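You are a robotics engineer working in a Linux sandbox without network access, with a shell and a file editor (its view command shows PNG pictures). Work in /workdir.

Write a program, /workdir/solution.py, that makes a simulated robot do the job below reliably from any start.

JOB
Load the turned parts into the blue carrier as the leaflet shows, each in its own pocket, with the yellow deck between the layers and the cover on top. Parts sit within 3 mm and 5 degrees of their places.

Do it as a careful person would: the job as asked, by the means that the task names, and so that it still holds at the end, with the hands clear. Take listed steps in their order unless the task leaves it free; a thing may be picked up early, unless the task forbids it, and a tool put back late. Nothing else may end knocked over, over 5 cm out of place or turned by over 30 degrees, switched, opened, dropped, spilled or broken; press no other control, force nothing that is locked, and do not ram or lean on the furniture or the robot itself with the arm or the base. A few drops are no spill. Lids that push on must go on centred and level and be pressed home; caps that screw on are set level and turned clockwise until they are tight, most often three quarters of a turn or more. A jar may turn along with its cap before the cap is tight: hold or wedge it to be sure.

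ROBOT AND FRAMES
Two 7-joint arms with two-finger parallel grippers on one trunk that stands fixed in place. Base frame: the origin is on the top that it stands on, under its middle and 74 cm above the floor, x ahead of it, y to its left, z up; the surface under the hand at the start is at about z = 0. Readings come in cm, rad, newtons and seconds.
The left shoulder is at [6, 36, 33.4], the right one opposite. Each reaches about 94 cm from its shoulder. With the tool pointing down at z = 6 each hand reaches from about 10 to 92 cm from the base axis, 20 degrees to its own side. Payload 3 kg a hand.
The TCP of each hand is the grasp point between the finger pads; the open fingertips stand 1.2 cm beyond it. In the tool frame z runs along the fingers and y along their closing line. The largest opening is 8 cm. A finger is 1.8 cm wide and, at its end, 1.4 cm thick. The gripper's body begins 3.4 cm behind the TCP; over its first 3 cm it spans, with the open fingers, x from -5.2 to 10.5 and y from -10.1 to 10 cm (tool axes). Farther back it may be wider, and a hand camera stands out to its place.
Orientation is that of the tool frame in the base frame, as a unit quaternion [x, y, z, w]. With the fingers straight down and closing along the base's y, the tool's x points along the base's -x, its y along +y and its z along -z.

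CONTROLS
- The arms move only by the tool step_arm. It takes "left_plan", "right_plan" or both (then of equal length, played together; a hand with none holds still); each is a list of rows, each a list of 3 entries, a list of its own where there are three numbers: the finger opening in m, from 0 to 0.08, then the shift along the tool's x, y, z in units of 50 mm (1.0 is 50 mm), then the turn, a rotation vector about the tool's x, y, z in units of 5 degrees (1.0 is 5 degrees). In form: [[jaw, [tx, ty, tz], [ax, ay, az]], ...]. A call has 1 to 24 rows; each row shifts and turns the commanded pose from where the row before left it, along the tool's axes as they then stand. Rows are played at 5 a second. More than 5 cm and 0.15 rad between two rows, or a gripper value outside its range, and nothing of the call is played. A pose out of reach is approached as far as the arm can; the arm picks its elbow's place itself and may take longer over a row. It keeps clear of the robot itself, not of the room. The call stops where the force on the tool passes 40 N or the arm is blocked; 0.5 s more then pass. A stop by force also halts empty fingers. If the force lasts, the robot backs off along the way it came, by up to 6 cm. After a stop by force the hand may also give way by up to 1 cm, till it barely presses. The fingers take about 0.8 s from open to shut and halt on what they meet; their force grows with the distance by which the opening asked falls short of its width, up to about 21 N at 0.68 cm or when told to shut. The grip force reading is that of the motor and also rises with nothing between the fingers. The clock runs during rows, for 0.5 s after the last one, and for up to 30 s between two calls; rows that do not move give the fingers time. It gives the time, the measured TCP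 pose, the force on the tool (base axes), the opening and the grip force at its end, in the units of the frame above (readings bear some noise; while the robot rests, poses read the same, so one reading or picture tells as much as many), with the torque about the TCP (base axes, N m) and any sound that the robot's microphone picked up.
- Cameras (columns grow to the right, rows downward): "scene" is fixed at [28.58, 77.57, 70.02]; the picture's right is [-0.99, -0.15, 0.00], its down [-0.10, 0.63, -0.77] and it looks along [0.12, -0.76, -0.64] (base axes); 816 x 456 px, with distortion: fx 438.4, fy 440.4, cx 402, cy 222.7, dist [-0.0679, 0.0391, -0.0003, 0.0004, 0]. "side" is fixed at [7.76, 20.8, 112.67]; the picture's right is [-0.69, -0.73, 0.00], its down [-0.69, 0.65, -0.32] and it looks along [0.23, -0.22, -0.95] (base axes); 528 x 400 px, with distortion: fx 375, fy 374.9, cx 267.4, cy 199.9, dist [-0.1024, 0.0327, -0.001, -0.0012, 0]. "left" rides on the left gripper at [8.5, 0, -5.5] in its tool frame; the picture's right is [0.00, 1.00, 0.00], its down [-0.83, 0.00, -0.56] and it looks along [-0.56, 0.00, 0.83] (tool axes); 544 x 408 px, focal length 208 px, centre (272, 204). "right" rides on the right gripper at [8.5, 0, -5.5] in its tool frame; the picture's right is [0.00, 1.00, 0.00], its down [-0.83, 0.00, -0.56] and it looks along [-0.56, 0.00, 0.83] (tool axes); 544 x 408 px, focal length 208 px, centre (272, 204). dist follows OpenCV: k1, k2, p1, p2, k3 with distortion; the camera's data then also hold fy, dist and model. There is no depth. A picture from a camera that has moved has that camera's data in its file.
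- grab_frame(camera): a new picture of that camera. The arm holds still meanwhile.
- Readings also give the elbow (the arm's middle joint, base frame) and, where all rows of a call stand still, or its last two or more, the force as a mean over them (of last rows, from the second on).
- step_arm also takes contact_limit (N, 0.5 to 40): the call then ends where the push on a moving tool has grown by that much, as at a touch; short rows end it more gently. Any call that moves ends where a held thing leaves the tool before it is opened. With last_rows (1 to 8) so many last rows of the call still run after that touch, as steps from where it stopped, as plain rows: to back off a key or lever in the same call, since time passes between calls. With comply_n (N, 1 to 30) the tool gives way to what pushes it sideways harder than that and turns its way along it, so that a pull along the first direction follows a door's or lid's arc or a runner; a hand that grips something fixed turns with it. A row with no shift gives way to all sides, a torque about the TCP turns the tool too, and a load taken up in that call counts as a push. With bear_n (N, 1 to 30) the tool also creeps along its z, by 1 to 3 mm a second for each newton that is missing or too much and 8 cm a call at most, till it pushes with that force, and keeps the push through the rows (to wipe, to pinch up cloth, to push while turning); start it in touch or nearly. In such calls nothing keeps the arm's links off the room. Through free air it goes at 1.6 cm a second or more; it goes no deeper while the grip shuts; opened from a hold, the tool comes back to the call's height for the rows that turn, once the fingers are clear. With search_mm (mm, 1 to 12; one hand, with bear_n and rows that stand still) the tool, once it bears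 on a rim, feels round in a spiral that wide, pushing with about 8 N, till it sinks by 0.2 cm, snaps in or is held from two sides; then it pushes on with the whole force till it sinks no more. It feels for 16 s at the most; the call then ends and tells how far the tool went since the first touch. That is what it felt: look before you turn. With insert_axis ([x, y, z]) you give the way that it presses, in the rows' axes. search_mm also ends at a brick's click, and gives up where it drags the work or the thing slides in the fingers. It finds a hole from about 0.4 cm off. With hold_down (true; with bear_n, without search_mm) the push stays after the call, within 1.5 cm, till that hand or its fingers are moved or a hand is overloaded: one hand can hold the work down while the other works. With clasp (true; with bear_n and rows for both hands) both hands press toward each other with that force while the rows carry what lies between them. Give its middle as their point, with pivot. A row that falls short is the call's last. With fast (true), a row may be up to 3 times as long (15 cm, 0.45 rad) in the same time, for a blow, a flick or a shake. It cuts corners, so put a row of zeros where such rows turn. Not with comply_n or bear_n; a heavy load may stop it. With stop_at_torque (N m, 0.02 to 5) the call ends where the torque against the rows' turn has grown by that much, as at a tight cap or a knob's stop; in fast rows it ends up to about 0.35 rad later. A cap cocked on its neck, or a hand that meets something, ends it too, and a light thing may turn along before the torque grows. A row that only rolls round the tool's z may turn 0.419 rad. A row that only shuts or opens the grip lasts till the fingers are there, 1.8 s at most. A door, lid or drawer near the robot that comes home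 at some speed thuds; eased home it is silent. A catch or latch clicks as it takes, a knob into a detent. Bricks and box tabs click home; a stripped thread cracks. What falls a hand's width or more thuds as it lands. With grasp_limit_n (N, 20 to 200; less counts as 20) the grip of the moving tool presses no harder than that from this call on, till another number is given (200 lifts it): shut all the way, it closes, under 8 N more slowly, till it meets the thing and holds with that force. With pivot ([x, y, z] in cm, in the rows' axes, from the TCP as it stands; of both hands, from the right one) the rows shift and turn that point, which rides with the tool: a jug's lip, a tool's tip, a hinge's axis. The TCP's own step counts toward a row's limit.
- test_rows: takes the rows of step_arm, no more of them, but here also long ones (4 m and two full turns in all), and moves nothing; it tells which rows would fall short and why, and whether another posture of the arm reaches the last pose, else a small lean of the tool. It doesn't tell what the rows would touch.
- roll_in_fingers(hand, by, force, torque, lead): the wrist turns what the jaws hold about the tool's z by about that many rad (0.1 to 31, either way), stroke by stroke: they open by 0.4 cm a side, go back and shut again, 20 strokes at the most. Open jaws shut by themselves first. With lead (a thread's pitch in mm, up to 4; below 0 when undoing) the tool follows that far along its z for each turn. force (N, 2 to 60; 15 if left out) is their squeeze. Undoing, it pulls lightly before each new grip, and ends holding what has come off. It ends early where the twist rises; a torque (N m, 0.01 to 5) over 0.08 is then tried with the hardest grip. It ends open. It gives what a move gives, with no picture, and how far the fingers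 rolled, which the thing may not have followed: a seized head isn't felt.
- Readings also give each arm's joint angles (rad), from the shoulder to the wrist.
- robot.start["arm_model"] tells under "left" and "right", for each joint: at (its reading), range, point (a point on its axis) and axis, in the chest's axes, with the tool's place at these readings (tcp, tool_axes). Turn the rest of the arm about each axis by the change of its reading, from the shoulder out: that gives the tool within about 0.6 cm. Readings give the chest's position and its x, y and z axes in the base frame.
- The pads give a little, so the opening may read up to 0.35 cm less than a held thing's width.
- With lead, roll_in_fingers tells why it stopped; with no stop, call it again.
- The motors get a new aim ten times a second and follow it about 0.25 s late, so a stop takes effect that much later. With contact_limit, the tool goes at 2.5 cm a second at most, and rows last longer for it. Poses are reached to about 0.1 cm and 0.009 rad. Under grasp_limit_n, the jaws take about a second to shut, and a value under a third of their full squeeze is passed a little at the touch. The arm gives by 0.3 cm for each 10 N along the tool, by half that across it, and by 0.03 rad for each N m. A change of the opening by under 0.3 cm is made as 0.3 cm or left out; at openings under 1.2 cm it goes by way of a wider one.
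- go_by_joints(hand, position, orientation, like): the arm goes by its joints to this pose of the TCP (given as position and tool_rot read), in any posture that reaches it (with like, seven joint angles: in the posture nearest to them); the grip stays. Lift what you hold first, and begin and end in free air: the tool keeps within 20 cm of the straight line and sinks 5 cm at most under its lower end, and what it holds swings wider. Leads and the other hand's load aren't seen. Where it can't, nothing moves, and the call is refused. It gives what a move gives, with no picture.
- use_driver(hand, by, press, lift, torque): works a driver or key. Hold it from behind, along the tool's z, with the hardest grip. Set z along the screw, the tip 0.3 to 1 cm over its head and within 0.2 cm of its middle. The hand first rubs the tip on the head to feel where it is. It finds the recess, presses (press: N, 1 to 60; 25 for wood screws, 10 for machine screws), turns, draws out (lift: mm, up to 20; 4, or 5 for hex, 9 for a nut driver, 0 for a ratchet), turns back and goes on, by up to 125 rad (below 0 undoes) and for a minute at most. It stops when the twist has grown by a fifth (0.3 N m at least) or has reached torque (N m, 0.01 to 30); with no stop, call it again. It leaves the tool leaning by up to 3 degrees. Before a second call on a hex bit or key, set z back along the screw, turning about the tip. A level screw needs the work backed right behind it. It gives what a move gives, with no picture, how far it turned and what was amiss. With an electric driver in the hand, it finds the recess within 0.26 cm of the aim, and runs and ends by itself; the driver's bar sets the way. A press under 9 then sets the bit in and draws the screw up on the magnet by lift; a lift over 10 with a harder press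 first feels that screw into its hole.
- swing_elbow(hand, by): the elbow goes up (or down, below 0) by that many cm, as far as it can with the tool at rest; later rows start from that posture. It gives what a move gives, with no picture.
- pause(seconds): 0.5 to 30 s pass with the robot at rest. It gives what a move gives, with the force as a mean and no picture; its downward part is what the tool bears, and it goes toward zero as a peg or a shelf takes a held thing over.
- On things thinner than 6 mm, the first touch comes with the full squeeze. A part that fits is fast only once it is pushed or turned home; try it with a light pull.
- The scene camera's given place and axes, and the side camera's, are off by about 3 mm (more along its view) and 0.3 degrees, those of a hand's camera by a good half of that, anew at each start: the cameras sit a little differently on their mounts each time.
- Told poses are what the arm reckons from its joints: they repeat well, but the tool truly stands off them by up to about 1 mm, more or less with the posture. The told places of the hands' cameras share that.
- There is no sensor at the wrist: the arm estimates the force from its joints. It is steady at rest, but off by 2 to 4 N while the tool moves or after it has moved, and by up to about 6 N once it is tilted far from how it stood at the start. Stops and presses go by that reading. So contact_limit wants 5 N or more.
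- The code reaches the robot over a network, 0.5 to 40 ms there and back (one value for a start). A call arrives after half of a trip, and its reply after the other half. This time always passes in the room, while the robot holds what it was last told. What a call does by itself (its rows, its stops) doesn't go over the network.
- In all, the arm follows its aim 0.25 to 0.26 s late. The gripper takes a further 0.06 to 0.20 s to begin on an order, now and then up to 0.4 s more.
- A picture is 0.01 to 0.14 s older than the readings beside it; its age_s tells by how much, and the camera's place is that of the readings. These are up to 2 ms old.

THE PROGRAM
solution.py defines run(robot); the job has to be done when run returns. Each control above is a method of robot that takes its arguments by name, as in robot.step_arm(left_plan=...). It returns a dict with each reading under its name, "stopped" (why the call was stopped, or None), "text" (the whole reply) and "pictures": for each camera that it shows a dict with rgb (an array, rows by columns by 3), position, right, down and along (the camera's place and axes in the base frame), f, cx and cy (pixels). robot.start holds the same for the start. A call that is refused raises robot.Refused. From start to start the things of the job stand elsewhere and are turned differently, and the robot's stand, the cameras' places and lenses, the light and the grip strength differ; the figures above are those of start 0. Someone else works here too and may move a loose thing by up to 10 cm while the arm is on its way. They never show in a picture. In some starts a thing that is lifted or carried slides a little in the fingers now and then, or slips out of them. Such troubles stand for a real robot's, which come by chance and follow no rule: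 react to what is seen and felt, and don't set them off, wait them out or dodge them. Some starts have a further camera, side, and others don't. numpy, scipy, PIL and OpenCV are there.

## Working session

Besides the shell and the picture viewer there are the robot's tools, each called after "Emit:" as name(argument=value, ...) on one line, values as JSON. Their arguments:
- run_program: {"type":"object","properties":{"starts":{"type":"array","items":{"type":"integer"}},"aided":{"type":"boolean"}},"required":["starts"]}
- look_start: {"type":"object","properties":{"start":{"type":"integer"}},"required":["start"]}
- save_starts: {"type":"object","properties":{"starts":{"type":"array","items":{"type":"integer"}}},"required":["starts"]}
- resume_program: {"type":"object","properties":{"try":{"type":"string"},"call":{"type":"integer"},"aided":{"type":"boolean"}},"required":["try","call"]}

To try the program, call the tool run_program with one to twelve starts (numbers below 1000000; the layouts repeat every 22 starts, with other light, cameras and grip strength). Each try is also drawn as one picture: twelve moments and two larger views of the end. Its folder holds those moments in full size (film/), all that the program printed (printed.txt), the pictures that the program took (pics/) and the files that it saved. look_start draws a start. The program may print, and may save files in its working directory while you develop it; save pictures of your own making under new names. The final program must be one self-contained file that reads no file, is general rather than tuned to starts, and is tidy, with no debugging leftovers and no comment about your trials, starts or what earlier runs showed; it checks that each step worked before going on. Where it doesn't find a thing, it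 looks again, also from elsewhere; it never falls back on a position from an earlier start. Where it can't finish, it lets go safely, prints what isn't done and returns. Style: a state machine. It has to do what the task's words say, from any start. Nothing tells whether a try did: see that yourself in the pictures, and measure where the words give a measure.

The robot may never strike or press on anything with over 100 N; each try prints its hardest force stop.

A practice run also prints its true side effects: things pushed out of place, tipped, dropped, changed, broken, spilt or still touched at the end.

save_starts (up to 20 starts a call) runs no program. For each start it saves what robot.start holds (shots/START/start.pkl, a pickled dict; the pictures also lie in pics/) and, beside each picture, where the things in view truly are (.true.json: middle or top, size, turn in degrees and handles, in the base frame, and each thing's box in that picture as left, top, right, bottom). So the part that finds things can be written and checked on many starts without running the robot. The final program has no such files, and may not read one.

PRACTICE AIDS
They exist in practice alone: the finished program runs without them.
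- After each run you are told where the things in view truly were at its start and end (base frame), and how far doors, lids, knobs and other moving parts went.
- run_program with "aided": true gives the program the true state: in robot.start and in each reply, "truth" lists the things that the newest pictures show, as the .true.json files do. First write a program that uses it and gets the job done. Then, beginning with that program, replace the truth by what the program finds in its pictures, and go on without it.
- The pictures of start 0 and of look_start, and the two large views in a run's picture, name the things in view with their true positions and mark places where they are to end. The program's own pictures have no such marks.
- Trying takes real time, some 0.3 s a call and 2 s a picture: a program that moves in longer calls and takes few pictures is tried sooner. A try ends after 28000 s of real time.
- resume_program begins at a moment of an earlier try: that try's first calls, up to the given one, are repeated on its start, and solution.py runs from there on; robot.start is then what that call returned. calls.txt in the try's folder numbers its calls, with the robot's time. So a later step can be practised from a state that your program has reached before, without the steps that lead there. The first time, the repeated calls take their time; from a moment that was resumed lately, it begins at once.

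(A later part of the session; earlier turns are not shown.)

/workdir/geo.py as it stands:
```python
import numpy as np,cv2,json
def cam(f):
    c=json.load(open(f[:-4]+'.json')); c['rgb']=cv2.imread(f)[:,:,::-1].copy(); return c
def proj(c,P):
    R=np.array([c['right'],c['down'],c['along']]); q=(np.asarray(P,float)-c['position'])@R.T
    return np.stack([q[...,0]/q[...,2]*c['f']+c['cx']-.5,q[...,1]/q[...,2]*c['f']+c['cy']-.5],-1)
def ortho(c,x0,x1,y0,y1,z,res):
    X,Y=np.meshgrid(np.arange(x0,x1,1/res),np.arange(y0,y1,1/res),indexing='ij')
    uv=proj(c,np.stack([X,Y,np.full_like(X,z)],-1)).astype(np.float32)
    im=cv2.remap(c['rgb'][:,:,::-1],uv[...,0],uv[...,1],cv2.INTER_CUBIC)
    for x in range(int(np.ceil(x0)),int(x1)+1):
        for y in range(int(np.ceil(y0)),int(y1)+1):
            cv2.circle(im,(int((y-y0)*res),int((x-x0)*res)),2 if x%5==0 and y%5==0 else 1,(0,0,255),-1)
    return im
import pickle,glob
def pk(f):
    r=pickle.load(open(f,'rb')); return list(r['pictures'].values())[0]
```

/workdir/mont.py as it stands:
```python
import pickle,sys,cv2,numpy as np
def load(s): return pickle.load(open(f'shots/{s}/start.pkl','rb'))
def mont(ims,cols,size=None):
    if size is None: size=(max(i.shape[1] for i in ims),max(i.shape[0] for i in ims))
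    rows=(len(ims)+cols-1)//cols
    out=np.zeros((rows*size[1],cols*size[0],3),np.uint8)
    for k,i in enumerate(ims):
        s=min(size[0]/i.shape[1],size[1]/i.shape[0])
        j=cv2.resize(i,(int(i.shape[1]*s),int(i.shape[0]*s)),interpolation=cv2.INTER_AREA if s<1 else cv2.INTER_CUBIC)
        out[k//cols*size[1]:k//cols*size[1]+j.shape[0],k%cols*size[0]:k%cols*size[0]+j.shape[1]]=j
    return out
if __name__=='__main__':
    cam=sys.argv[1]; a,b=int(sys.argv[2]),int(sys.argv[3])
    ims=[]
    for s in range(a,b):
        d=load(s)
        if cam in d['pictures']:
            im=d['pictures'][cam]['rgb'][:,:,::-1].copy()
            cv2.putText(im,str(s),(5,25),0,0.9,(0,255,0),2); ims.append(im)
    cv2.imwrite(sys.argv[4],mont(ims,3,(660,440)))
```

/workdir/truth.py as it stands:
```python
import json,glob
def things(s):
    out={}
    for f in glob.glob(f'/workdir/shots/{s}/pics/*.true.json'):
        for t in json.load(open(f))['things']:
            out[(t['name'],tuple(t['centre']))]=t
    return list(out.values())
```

View /workdir/tmp/a.png

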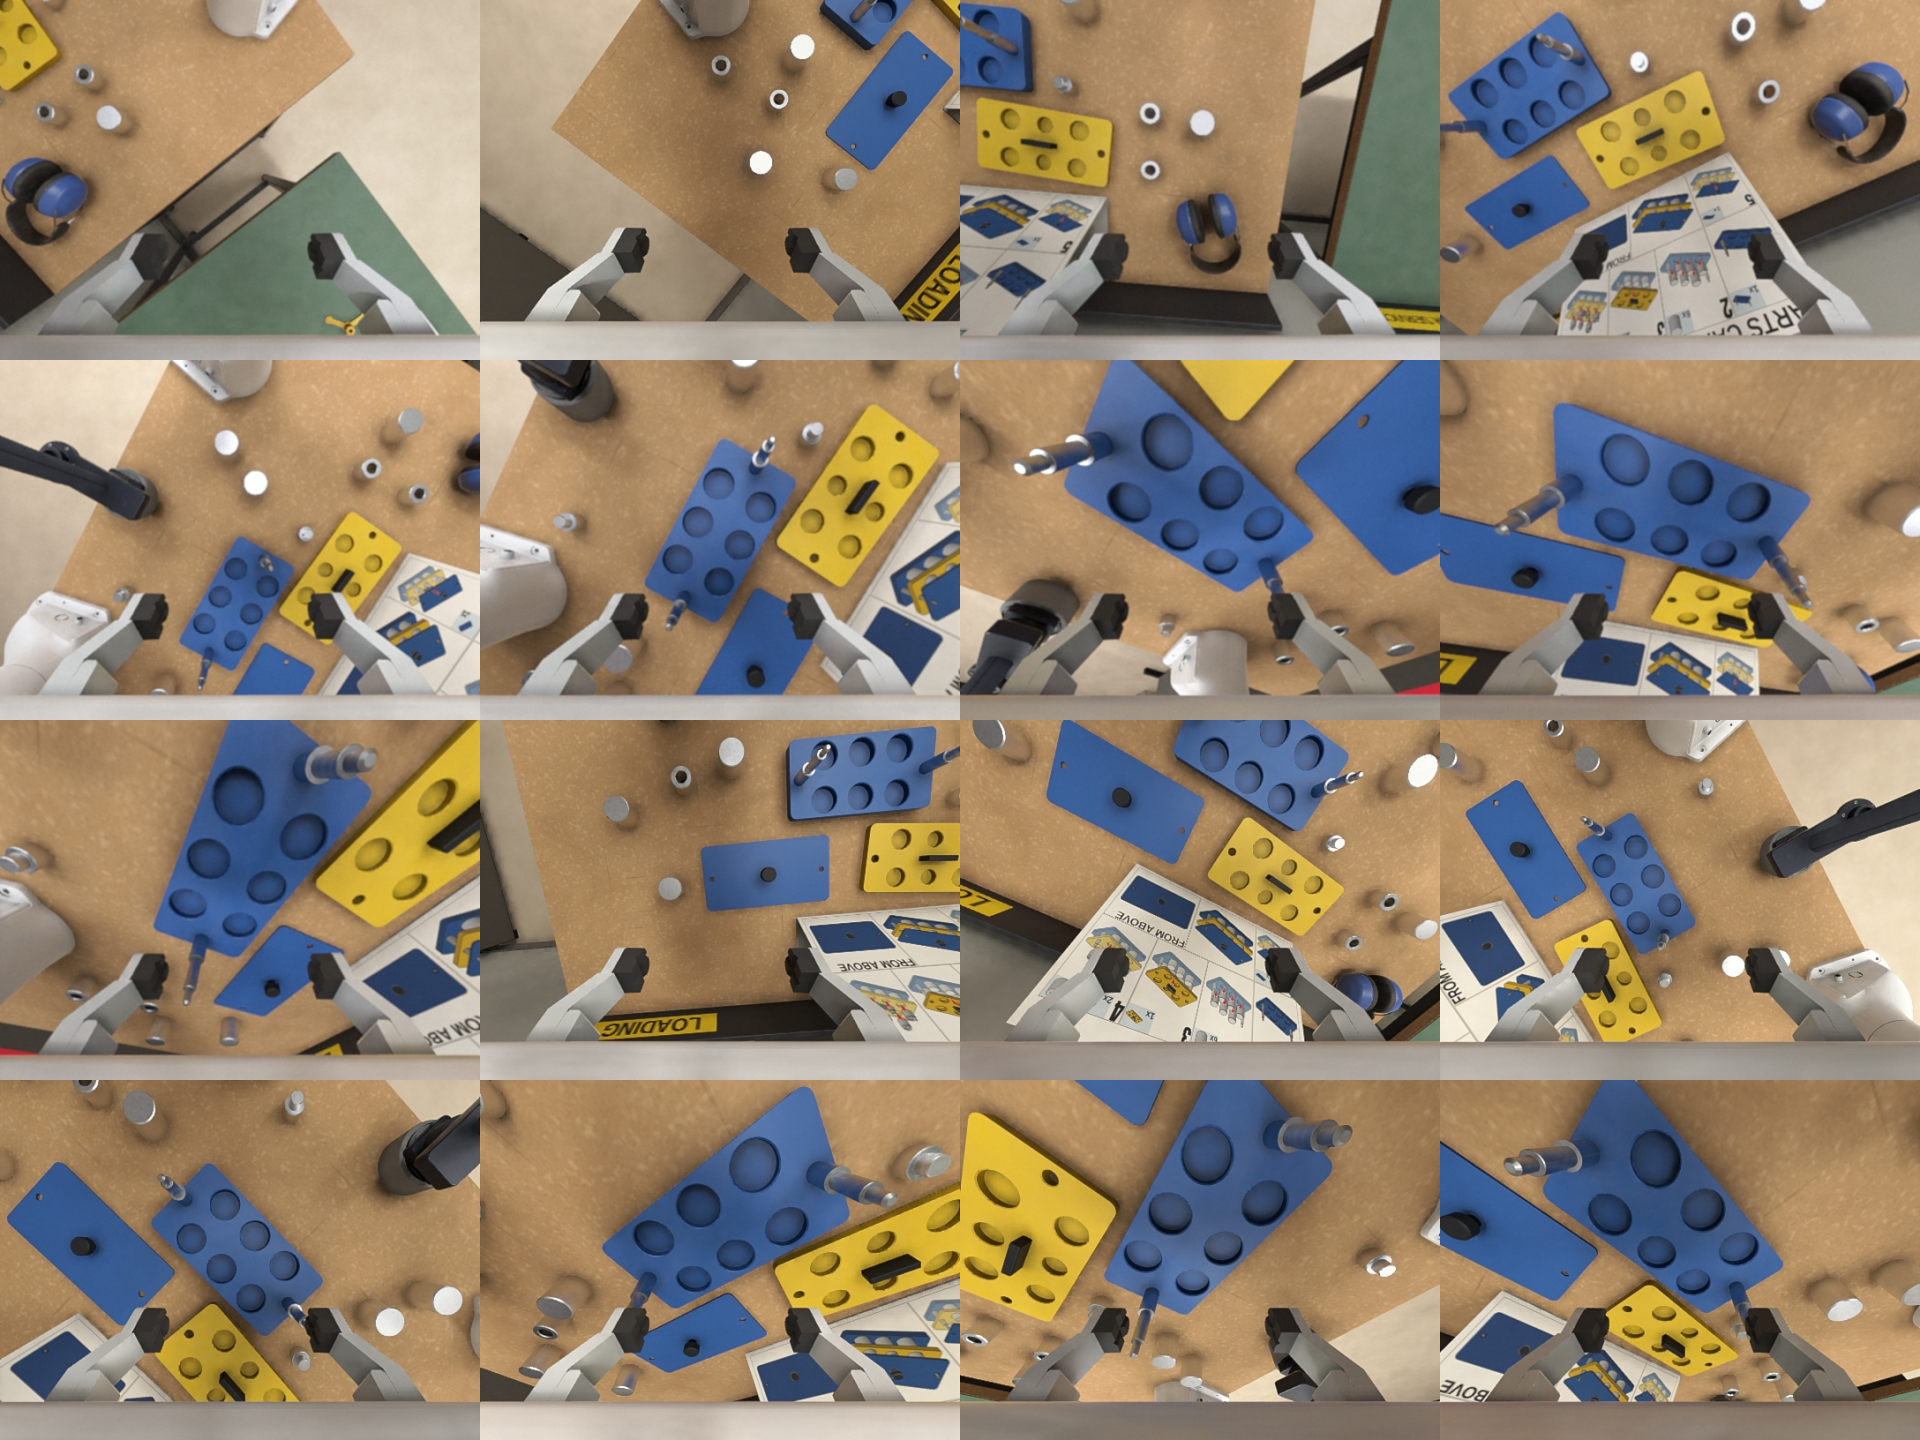

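View /workdir/tmp/b.png

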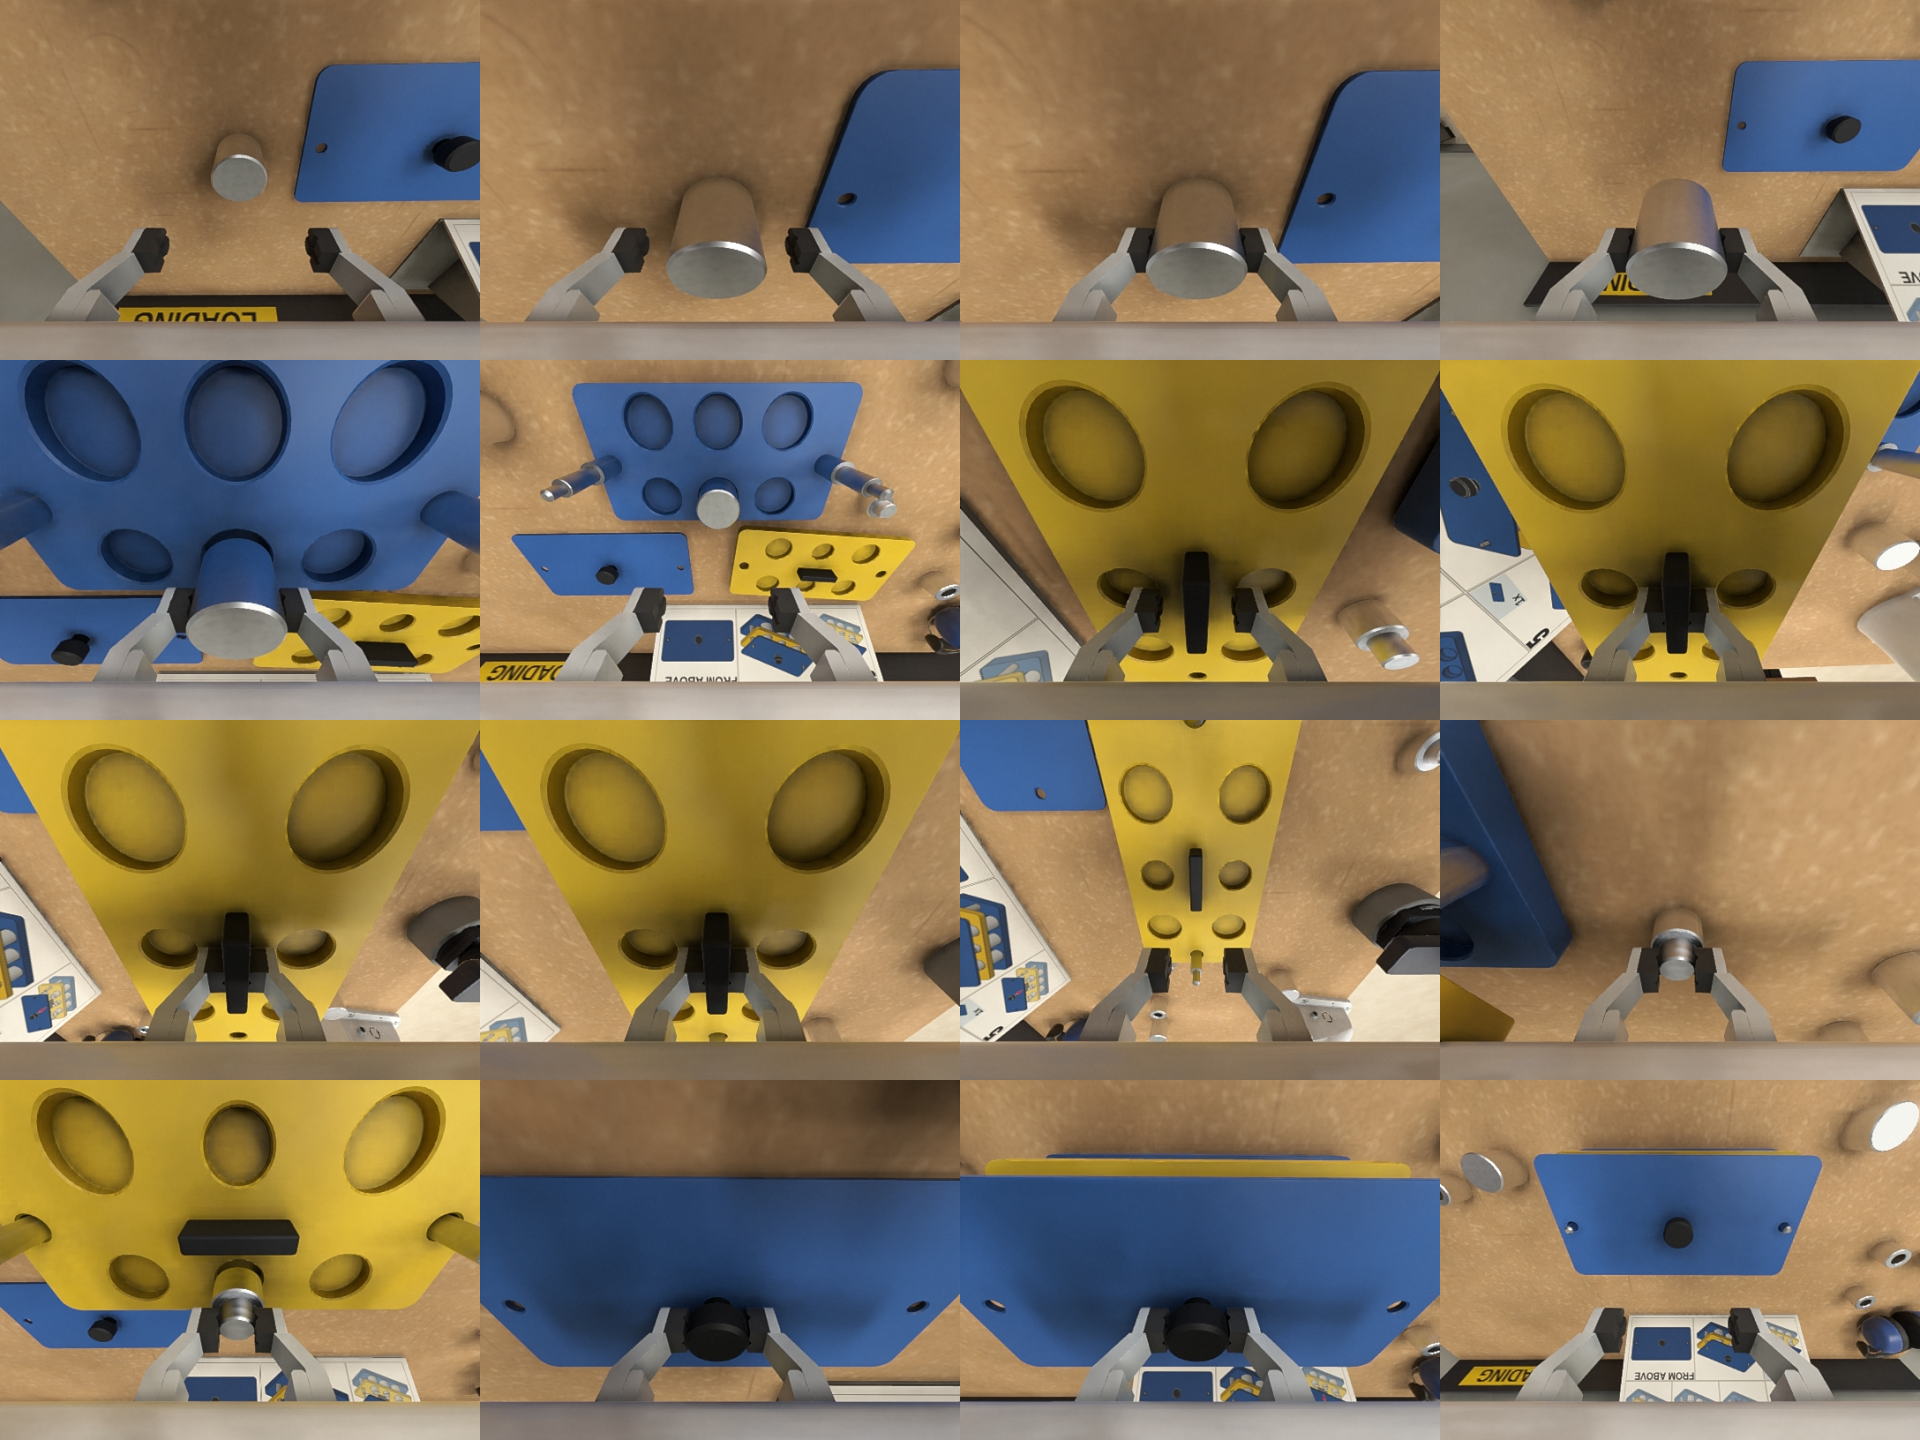

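View /workdir/start0/pics/000_scene.png

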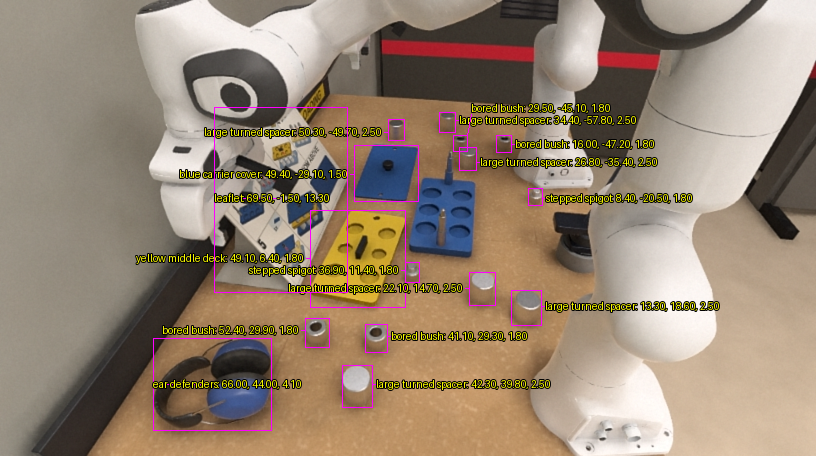

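```bash
cd /workdir; tail -30 runs/007_start0/log.txt | cut -c1-150; python - <<'E'
from truth import *
from mont import load
for t in sorted(things(0),key=lambda t:t['name']):
    if t['name'] not in globals().setdefault('seen',set()): print(t); seen.add(t['name'])
print(load(0)['arm_model'])
E
```

```text
right [31.4  5.2 16. ] err [-0.05  0.01 -0.05] [ 0.    0.16 -0.  ] 0.096 3.8 None
(0, 0) depth 3.35 True [-1.5, -1.0, 0.5]
(-2, 0) depth 3.59 True [-1.8, 0.0, 3.8]
(-2.6, 0) depth 6.15 True [-1.9, 0.2, 2.2]
(-3.2, 0) depth 4.42 True [-0.8, 0.5, 1.3]
(-3.8, 0) depth 4.49 True [-1.9, -0.6, 3.4]
(-4.5, 0) depth 4.47 True [-2.1, 0.5, 1.8]
(-5.3, 0) depth 8.35 False [-1.2, 0.7, 3.1]
(-2.6, 5) depth 8.33 False [0.5, 1.9, 3.1]
(-3.3, 5) depth 8.28 False [-0.9, -0.6, 3.7]
(-4.5, 5) depth 8.41 False [-3.9, -1.4, 1.5]
(-3.3, -5) depth 8.36 False [-0.5, 0.8, 3.8]
(-4.5, -5) depth 8.29 False [-0.5, -0.1, 3.1]
(-4.5, 9) depth 8.36 False [-2.4, -0.8, 2.9]
(-4.5, -9) depth 8.38 False [-1.1, 0.2, 3.6]
(0, 9.5) depth 3.42 True [0.0, -0.6, 2.4]
(0, 10.8) depth 8.34 False [1.3, 1.4, 3.1]
(2.6, 0) depth 3.48 True [-1.5, 0.3, 3.2]
(3.3, 0) depth 3.19 True [0.1, 0.1, 2.3]
(5, 0) depth 8.2 True [-0.1, 0.6, 3.0]
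(7, 0) depth 7.42 True [-1.5, 0.8, 2.8]
(8.5, 0) depth 5.93 True [-2.4, 0.5, 2.1]
(10, 0) depth 4.98 True [-0.4, 0.0, 4.5]
(11.2, 0) depth 5.81 True [-1.1, 1.6, 1.8]
(8.5, 1.5) depth 7.3 True [-1.1, 0.5, 3.5]
(8.5, 2.3) depth 7.33 True [-1.1, 0.4, 2.0]
(3.3, 4) depth 8.39 False [-1.2, 0.5, 2.7]
(4.5, 4) depth 8.34 False [-2.8, -1.4, 3.3]
[23.35, -10.06, 2.24] [-1.5, 0.2, 2.4] stopped in row 11 (right hand): the force on the tool changed by as much as was asked; the commanded pose now l
[{'name': 'blue carrier base', 'centre': [31.7, -9.3, 6.1], 'size': [28.0, 14.5, 12.2], 'yaw': -89.0, 'tilt': 0, 'foot_top_z': [0.0, 12.2]}]
{'name': 'blue carrier cover', 'centre': [49.4, -29.1, 1.5], 'size': [28.0, 14.5, 3.0], 'yaw': -90.0, 'tilt': 0, 'foot_top_z': [0.0, 3.0]}
{'name': 'bored bush', 'centre': [41.1, 29.3, 1.8], 'size': [4.0, 4.0, 3.6], 'yaw': -33.0, 'tilt': 0, 'foot_top_z': [0.0, 3.6]}
{'name': 'ear defenders', 'centre': [66.0, 44.0, 4.1], 'size': [12.6, 19.1, 8.2], 'yaw': -70.0, 'tilt': 0, 'foot_top_z': [0.0, 8.2], 'handles': [[74.5, 47.0, 1.7]], 'box': [296, 98, 386, 208]}
{'name': 'large turned spacer', 'centre': [42.3, 39.8, 2.5], 'size': [4.8, 4.8, 5.0], 'yaw': -90.0, 'tilt': 0, 'foot_top_z': [0.0, 5.0]}
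{'name': 'leaflet', 'centre': [69.5, -1.5, 13.3], 'size': [42.0, 19.3, 26.5], 'yaw': -90.0, 'tilt': 0, 'foot_top_z': [0.0, 26.5], 'box': [0, 123, 214, 339]}
{'name': 'stepped spigot', 'centre': [36.9, 11.4, 1.8], 'size': [3.2, 3.2, 3.6], 'yaw': 93.0, 'tilt': 0, 'foot_top_z': [0.0, 3.6]}
{'name': 'yellow middle deck', 'centre': [49.1, 6.4, 1.8], 'size': [28.0, 14.5, 3.6], 'yaw': -95.0, 'tilt': 0, 'foot_top_z': [0.0, 3.6], 'box': [0, 0, 193, 107]}
{'left': {'at': [0.06091, 0.01361, 0.01012, 2.11255, -0.00017, 1.01456, 0.07138], 'range': [[-2.86234, 2.86234], [-1.72788, 1.72788], [-2.86234, 2.86234], [0.10472, 3.03687], [-2.86234, 2.86234], [-0.57596, 3.12414], [-3.64774, 2.07694]], 'point': [[6.0, 36.0, 0.0], [6.0, 36.0, 0.0], [6.43, 35.97, 31.6], [14.66, 35.39, 31.49], [51.54, 32.76, 18.25], [51.54, 32.76, 18.25], [60.33, 32.13, 7.56]], 'axis': [[0.0, 0.0, -1.0], [0.0609, 0.9981, 0.0], [-0.0135, 0.0008, -0.9999], [0.0711, 0.9975, -0.0001], [-0.8476, 0.0605, 0.5273], [0.0712, 0.9975, 0.0], [-0.0008, 0.0, 1.0]], 'slides': [False, False, False, False, False, False, False], 'tcp': [60.33, 32.13, -2.44], 'tool_axes': [[-1.0, -0.0001, -0.0008], [-0.0001, 1.0, 0.0], [0.0008, 0.0, -1.0]]}, 'right': {'at': [0.15446, -0.16371, 0.09599, 2.20854, 0.01466, 1.09589, 0.24173], 'range': [[-2.86234, 2.86234], [-1.72788, 1.72788], [-2.86234, 2.86234], [0.10472, 3.03687], [-2.86234, 2.86234], [-0.57596, 3.12414], [-3.64774, 2.07694]], 'point': [[6.0, -36.0, 0.0], [6.0, -36.0, 0.0], [0.91, -36.79, 31.18], [8.8, -34.76, 32.52], [45.59, -25.57, 22.3], [45.59, -25.57, 22.3], [54.14, -23.48, 11.6]], 'axis': [[0.0, 0.0, 1.0], [-0.1539, 0.9881, 0.0], [-0.161, -0.0251, 0.9866], [-0.2466, 0.969, -0.0156], [0.8637, 0.2124, -0.4571], [-0.2402, 0.9707, -0.0026], [0.0009, -0.0025, -1.0]], 'slides': [False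, False, False, False, False, False, False], 'tcp': [54.15, -23.5, 1.6], 'tool_axes': [[-1.0, -0.0008, -0.0009], [-0.0008, 1.0, -0.0025], [0.0009, -0.0025, -1.0]]}}
```

```bash
cd /workdir; python - <<'E'
from geo import *
from mont import mont
fs=sorted(glob.glob('runs/005_start0/f*.pkl'))
ims=[]
for i,(x0,y0,w) in ((0,(212,130,120)),(2,(200,205,140)),(4,(200,205,140)),(12,(222,225,100)),(13,(222,215,100))):
    im=pk(fs[i])['rgb'][y0:y0+w,x0:x0+w]
    ims.append(cv2.resize(im[:,:,::-1],(400,400),interpolation=cv2.INTER_NEAREST))
for k in range(5):
    f=ims[k].astype(float); s=np.abs(f[...,0]-f[...,2])*2.5
    ims.append(np.repeat(s.clip(0,255).astype(np.uint8)[...,None],3,2))
for i,(x0,y0,w) in ((4,(10,0,160)),(4,(195,0,160)),(4,(100,170,100)),(13,(20,0,150)),(13,(110,160,100))):
    im=pk(fs[i])['rgb'][y0:y0+w,x0:x0+w].astype(float).max(2); im=(im-im.min())/(im.max()-im.min())*255
    ims.append(cv2.resize(np.repeat(im.astype(np.uint8)[...,None],3,2),(400,400),interpolation=cv2.INTER_NEAREST))
cv2.imwrite('tmp/a.png',mont(ims,5))
E
```

```text
(no output)
```

View /workdir/tmp/a.png

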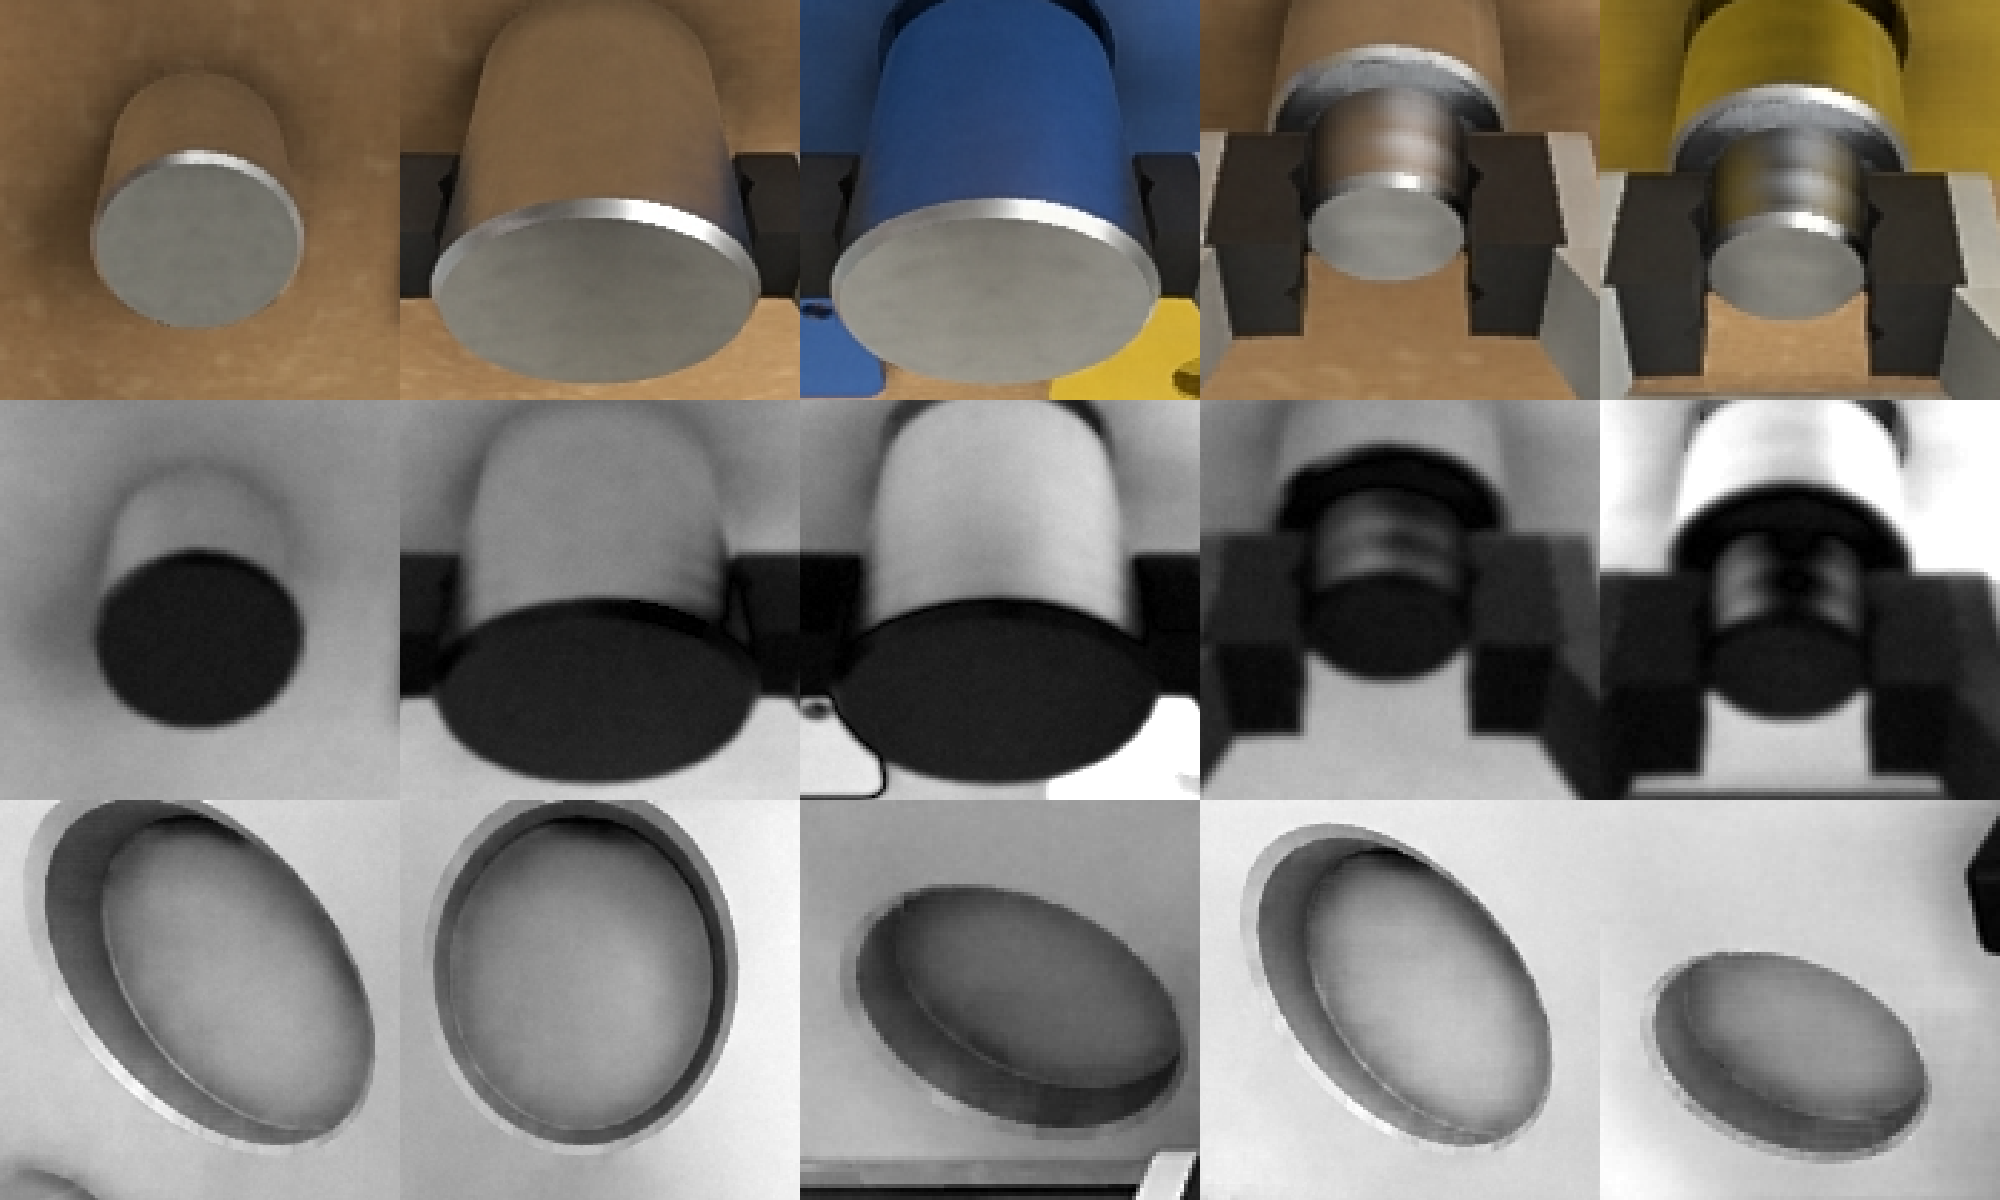

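```bash
cd /workdir; mkdir -p src; python - <<'E'
from geo import *
r=pickle.load(open('runs/005_start0/f003_held.pkl','rb'))
p=list(r['pictures'].values())[0]
print({k:v for k,v in p.items() if k!='rgb'}); print([k for k in r]); print(r['text'][:300])
from mont import load
s=load(3); print({k:v for k,v in s.items() if k not in('pictures','arm_model','text')})
E
sed -n 1,30p runs/005_start0/calls.txt | cut -c1-220
```

```text
{'position': array([ 41.64, -49.77,   9.26]), 'right': array([-0.0019,  1.    ,  0.0076]), 'down': array([ 0.8289, -0.0027,  0.5594]), 'along': array([ 0.5594,  0.0074, -0.8289]), 'f': 208.4, 'cx': 272.0, 'cy': 204.0, 'age_s': 0.039}
['stopped', 'text', 'taken', 'truth', 'pictures']
taken
{'stopped': None, 'clock': 0.0, 'left_position': [54.3, 13.58, 26.56], 'left_tool_rot': [0.001, 1.0, 0.0, 0.0], 'left_contact_force': [0.0, 0.0, 0.0], 'left_moment': [0.0, 0.0, 0.0], 'left_width': 8.0, 'left_gripper_force': 0.1, 'left_joint angles': [0.447, 0.031, -0.012, 2.211, 0.0, 0.899, 0.433], 'left_elbow': [14.4, 32.09, 64.71], 'right_position': [53.2, -41.66, 35.12], 'right_tool_rot': [0.001, 1.0, 0.0, 0.0], 'right_contact_force': [0.0, 0.0, 0.0], 'right_moment': [0.0, 0.0, 0.0], 'right_width': 8.0, 'right_gripper_force': 0.0, 'right_joint angles': [-0.11, -0.23, -0.009, 2.276, -0.002, 1.096, -0.117], 'right_elbow': [6.8, -36.2, 66.09], 'chest position': [0.0, -0.02, 33.41], 'chest axes': [[1.0, -0.0004, 0.0], [0.0004, 1.0, 0.0], [0.0, 0.0, 1.0]]}
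1 1.8 s step_arm
2 4.0 s step_arm
3 4.8 s step_arm
4 5.5 s step_arm
5 6.2 s step_arm
6 7.2 s step_arm
7 8.1 s step_arm
8 8.8 s step_arm
9 9.6 s step_arm
10 10.3 s step_arm
11 11.1 s step_arm
12 11.8 s step_arm
13 11.8 s grab_frame
14 13.4 s step_arm
15 13.4 s grab_frame
16 15.0 s step_arm
17 15.1 s grab_frame
18 16.6 s step_arm
19 16.6 s grab_frame
20 17.7 s pause
21 20.2 s step_arm
22 22.2 s step_arm
23 22.2 s grab_frame
24 22.9 s step_arm
25 23.7 s step_arm
26 26.0 s step_arm
27 26.9 s step_arm
28 27.7 s step_arm
29 28.4 s step_arm
30 30.0 s step_arm
```

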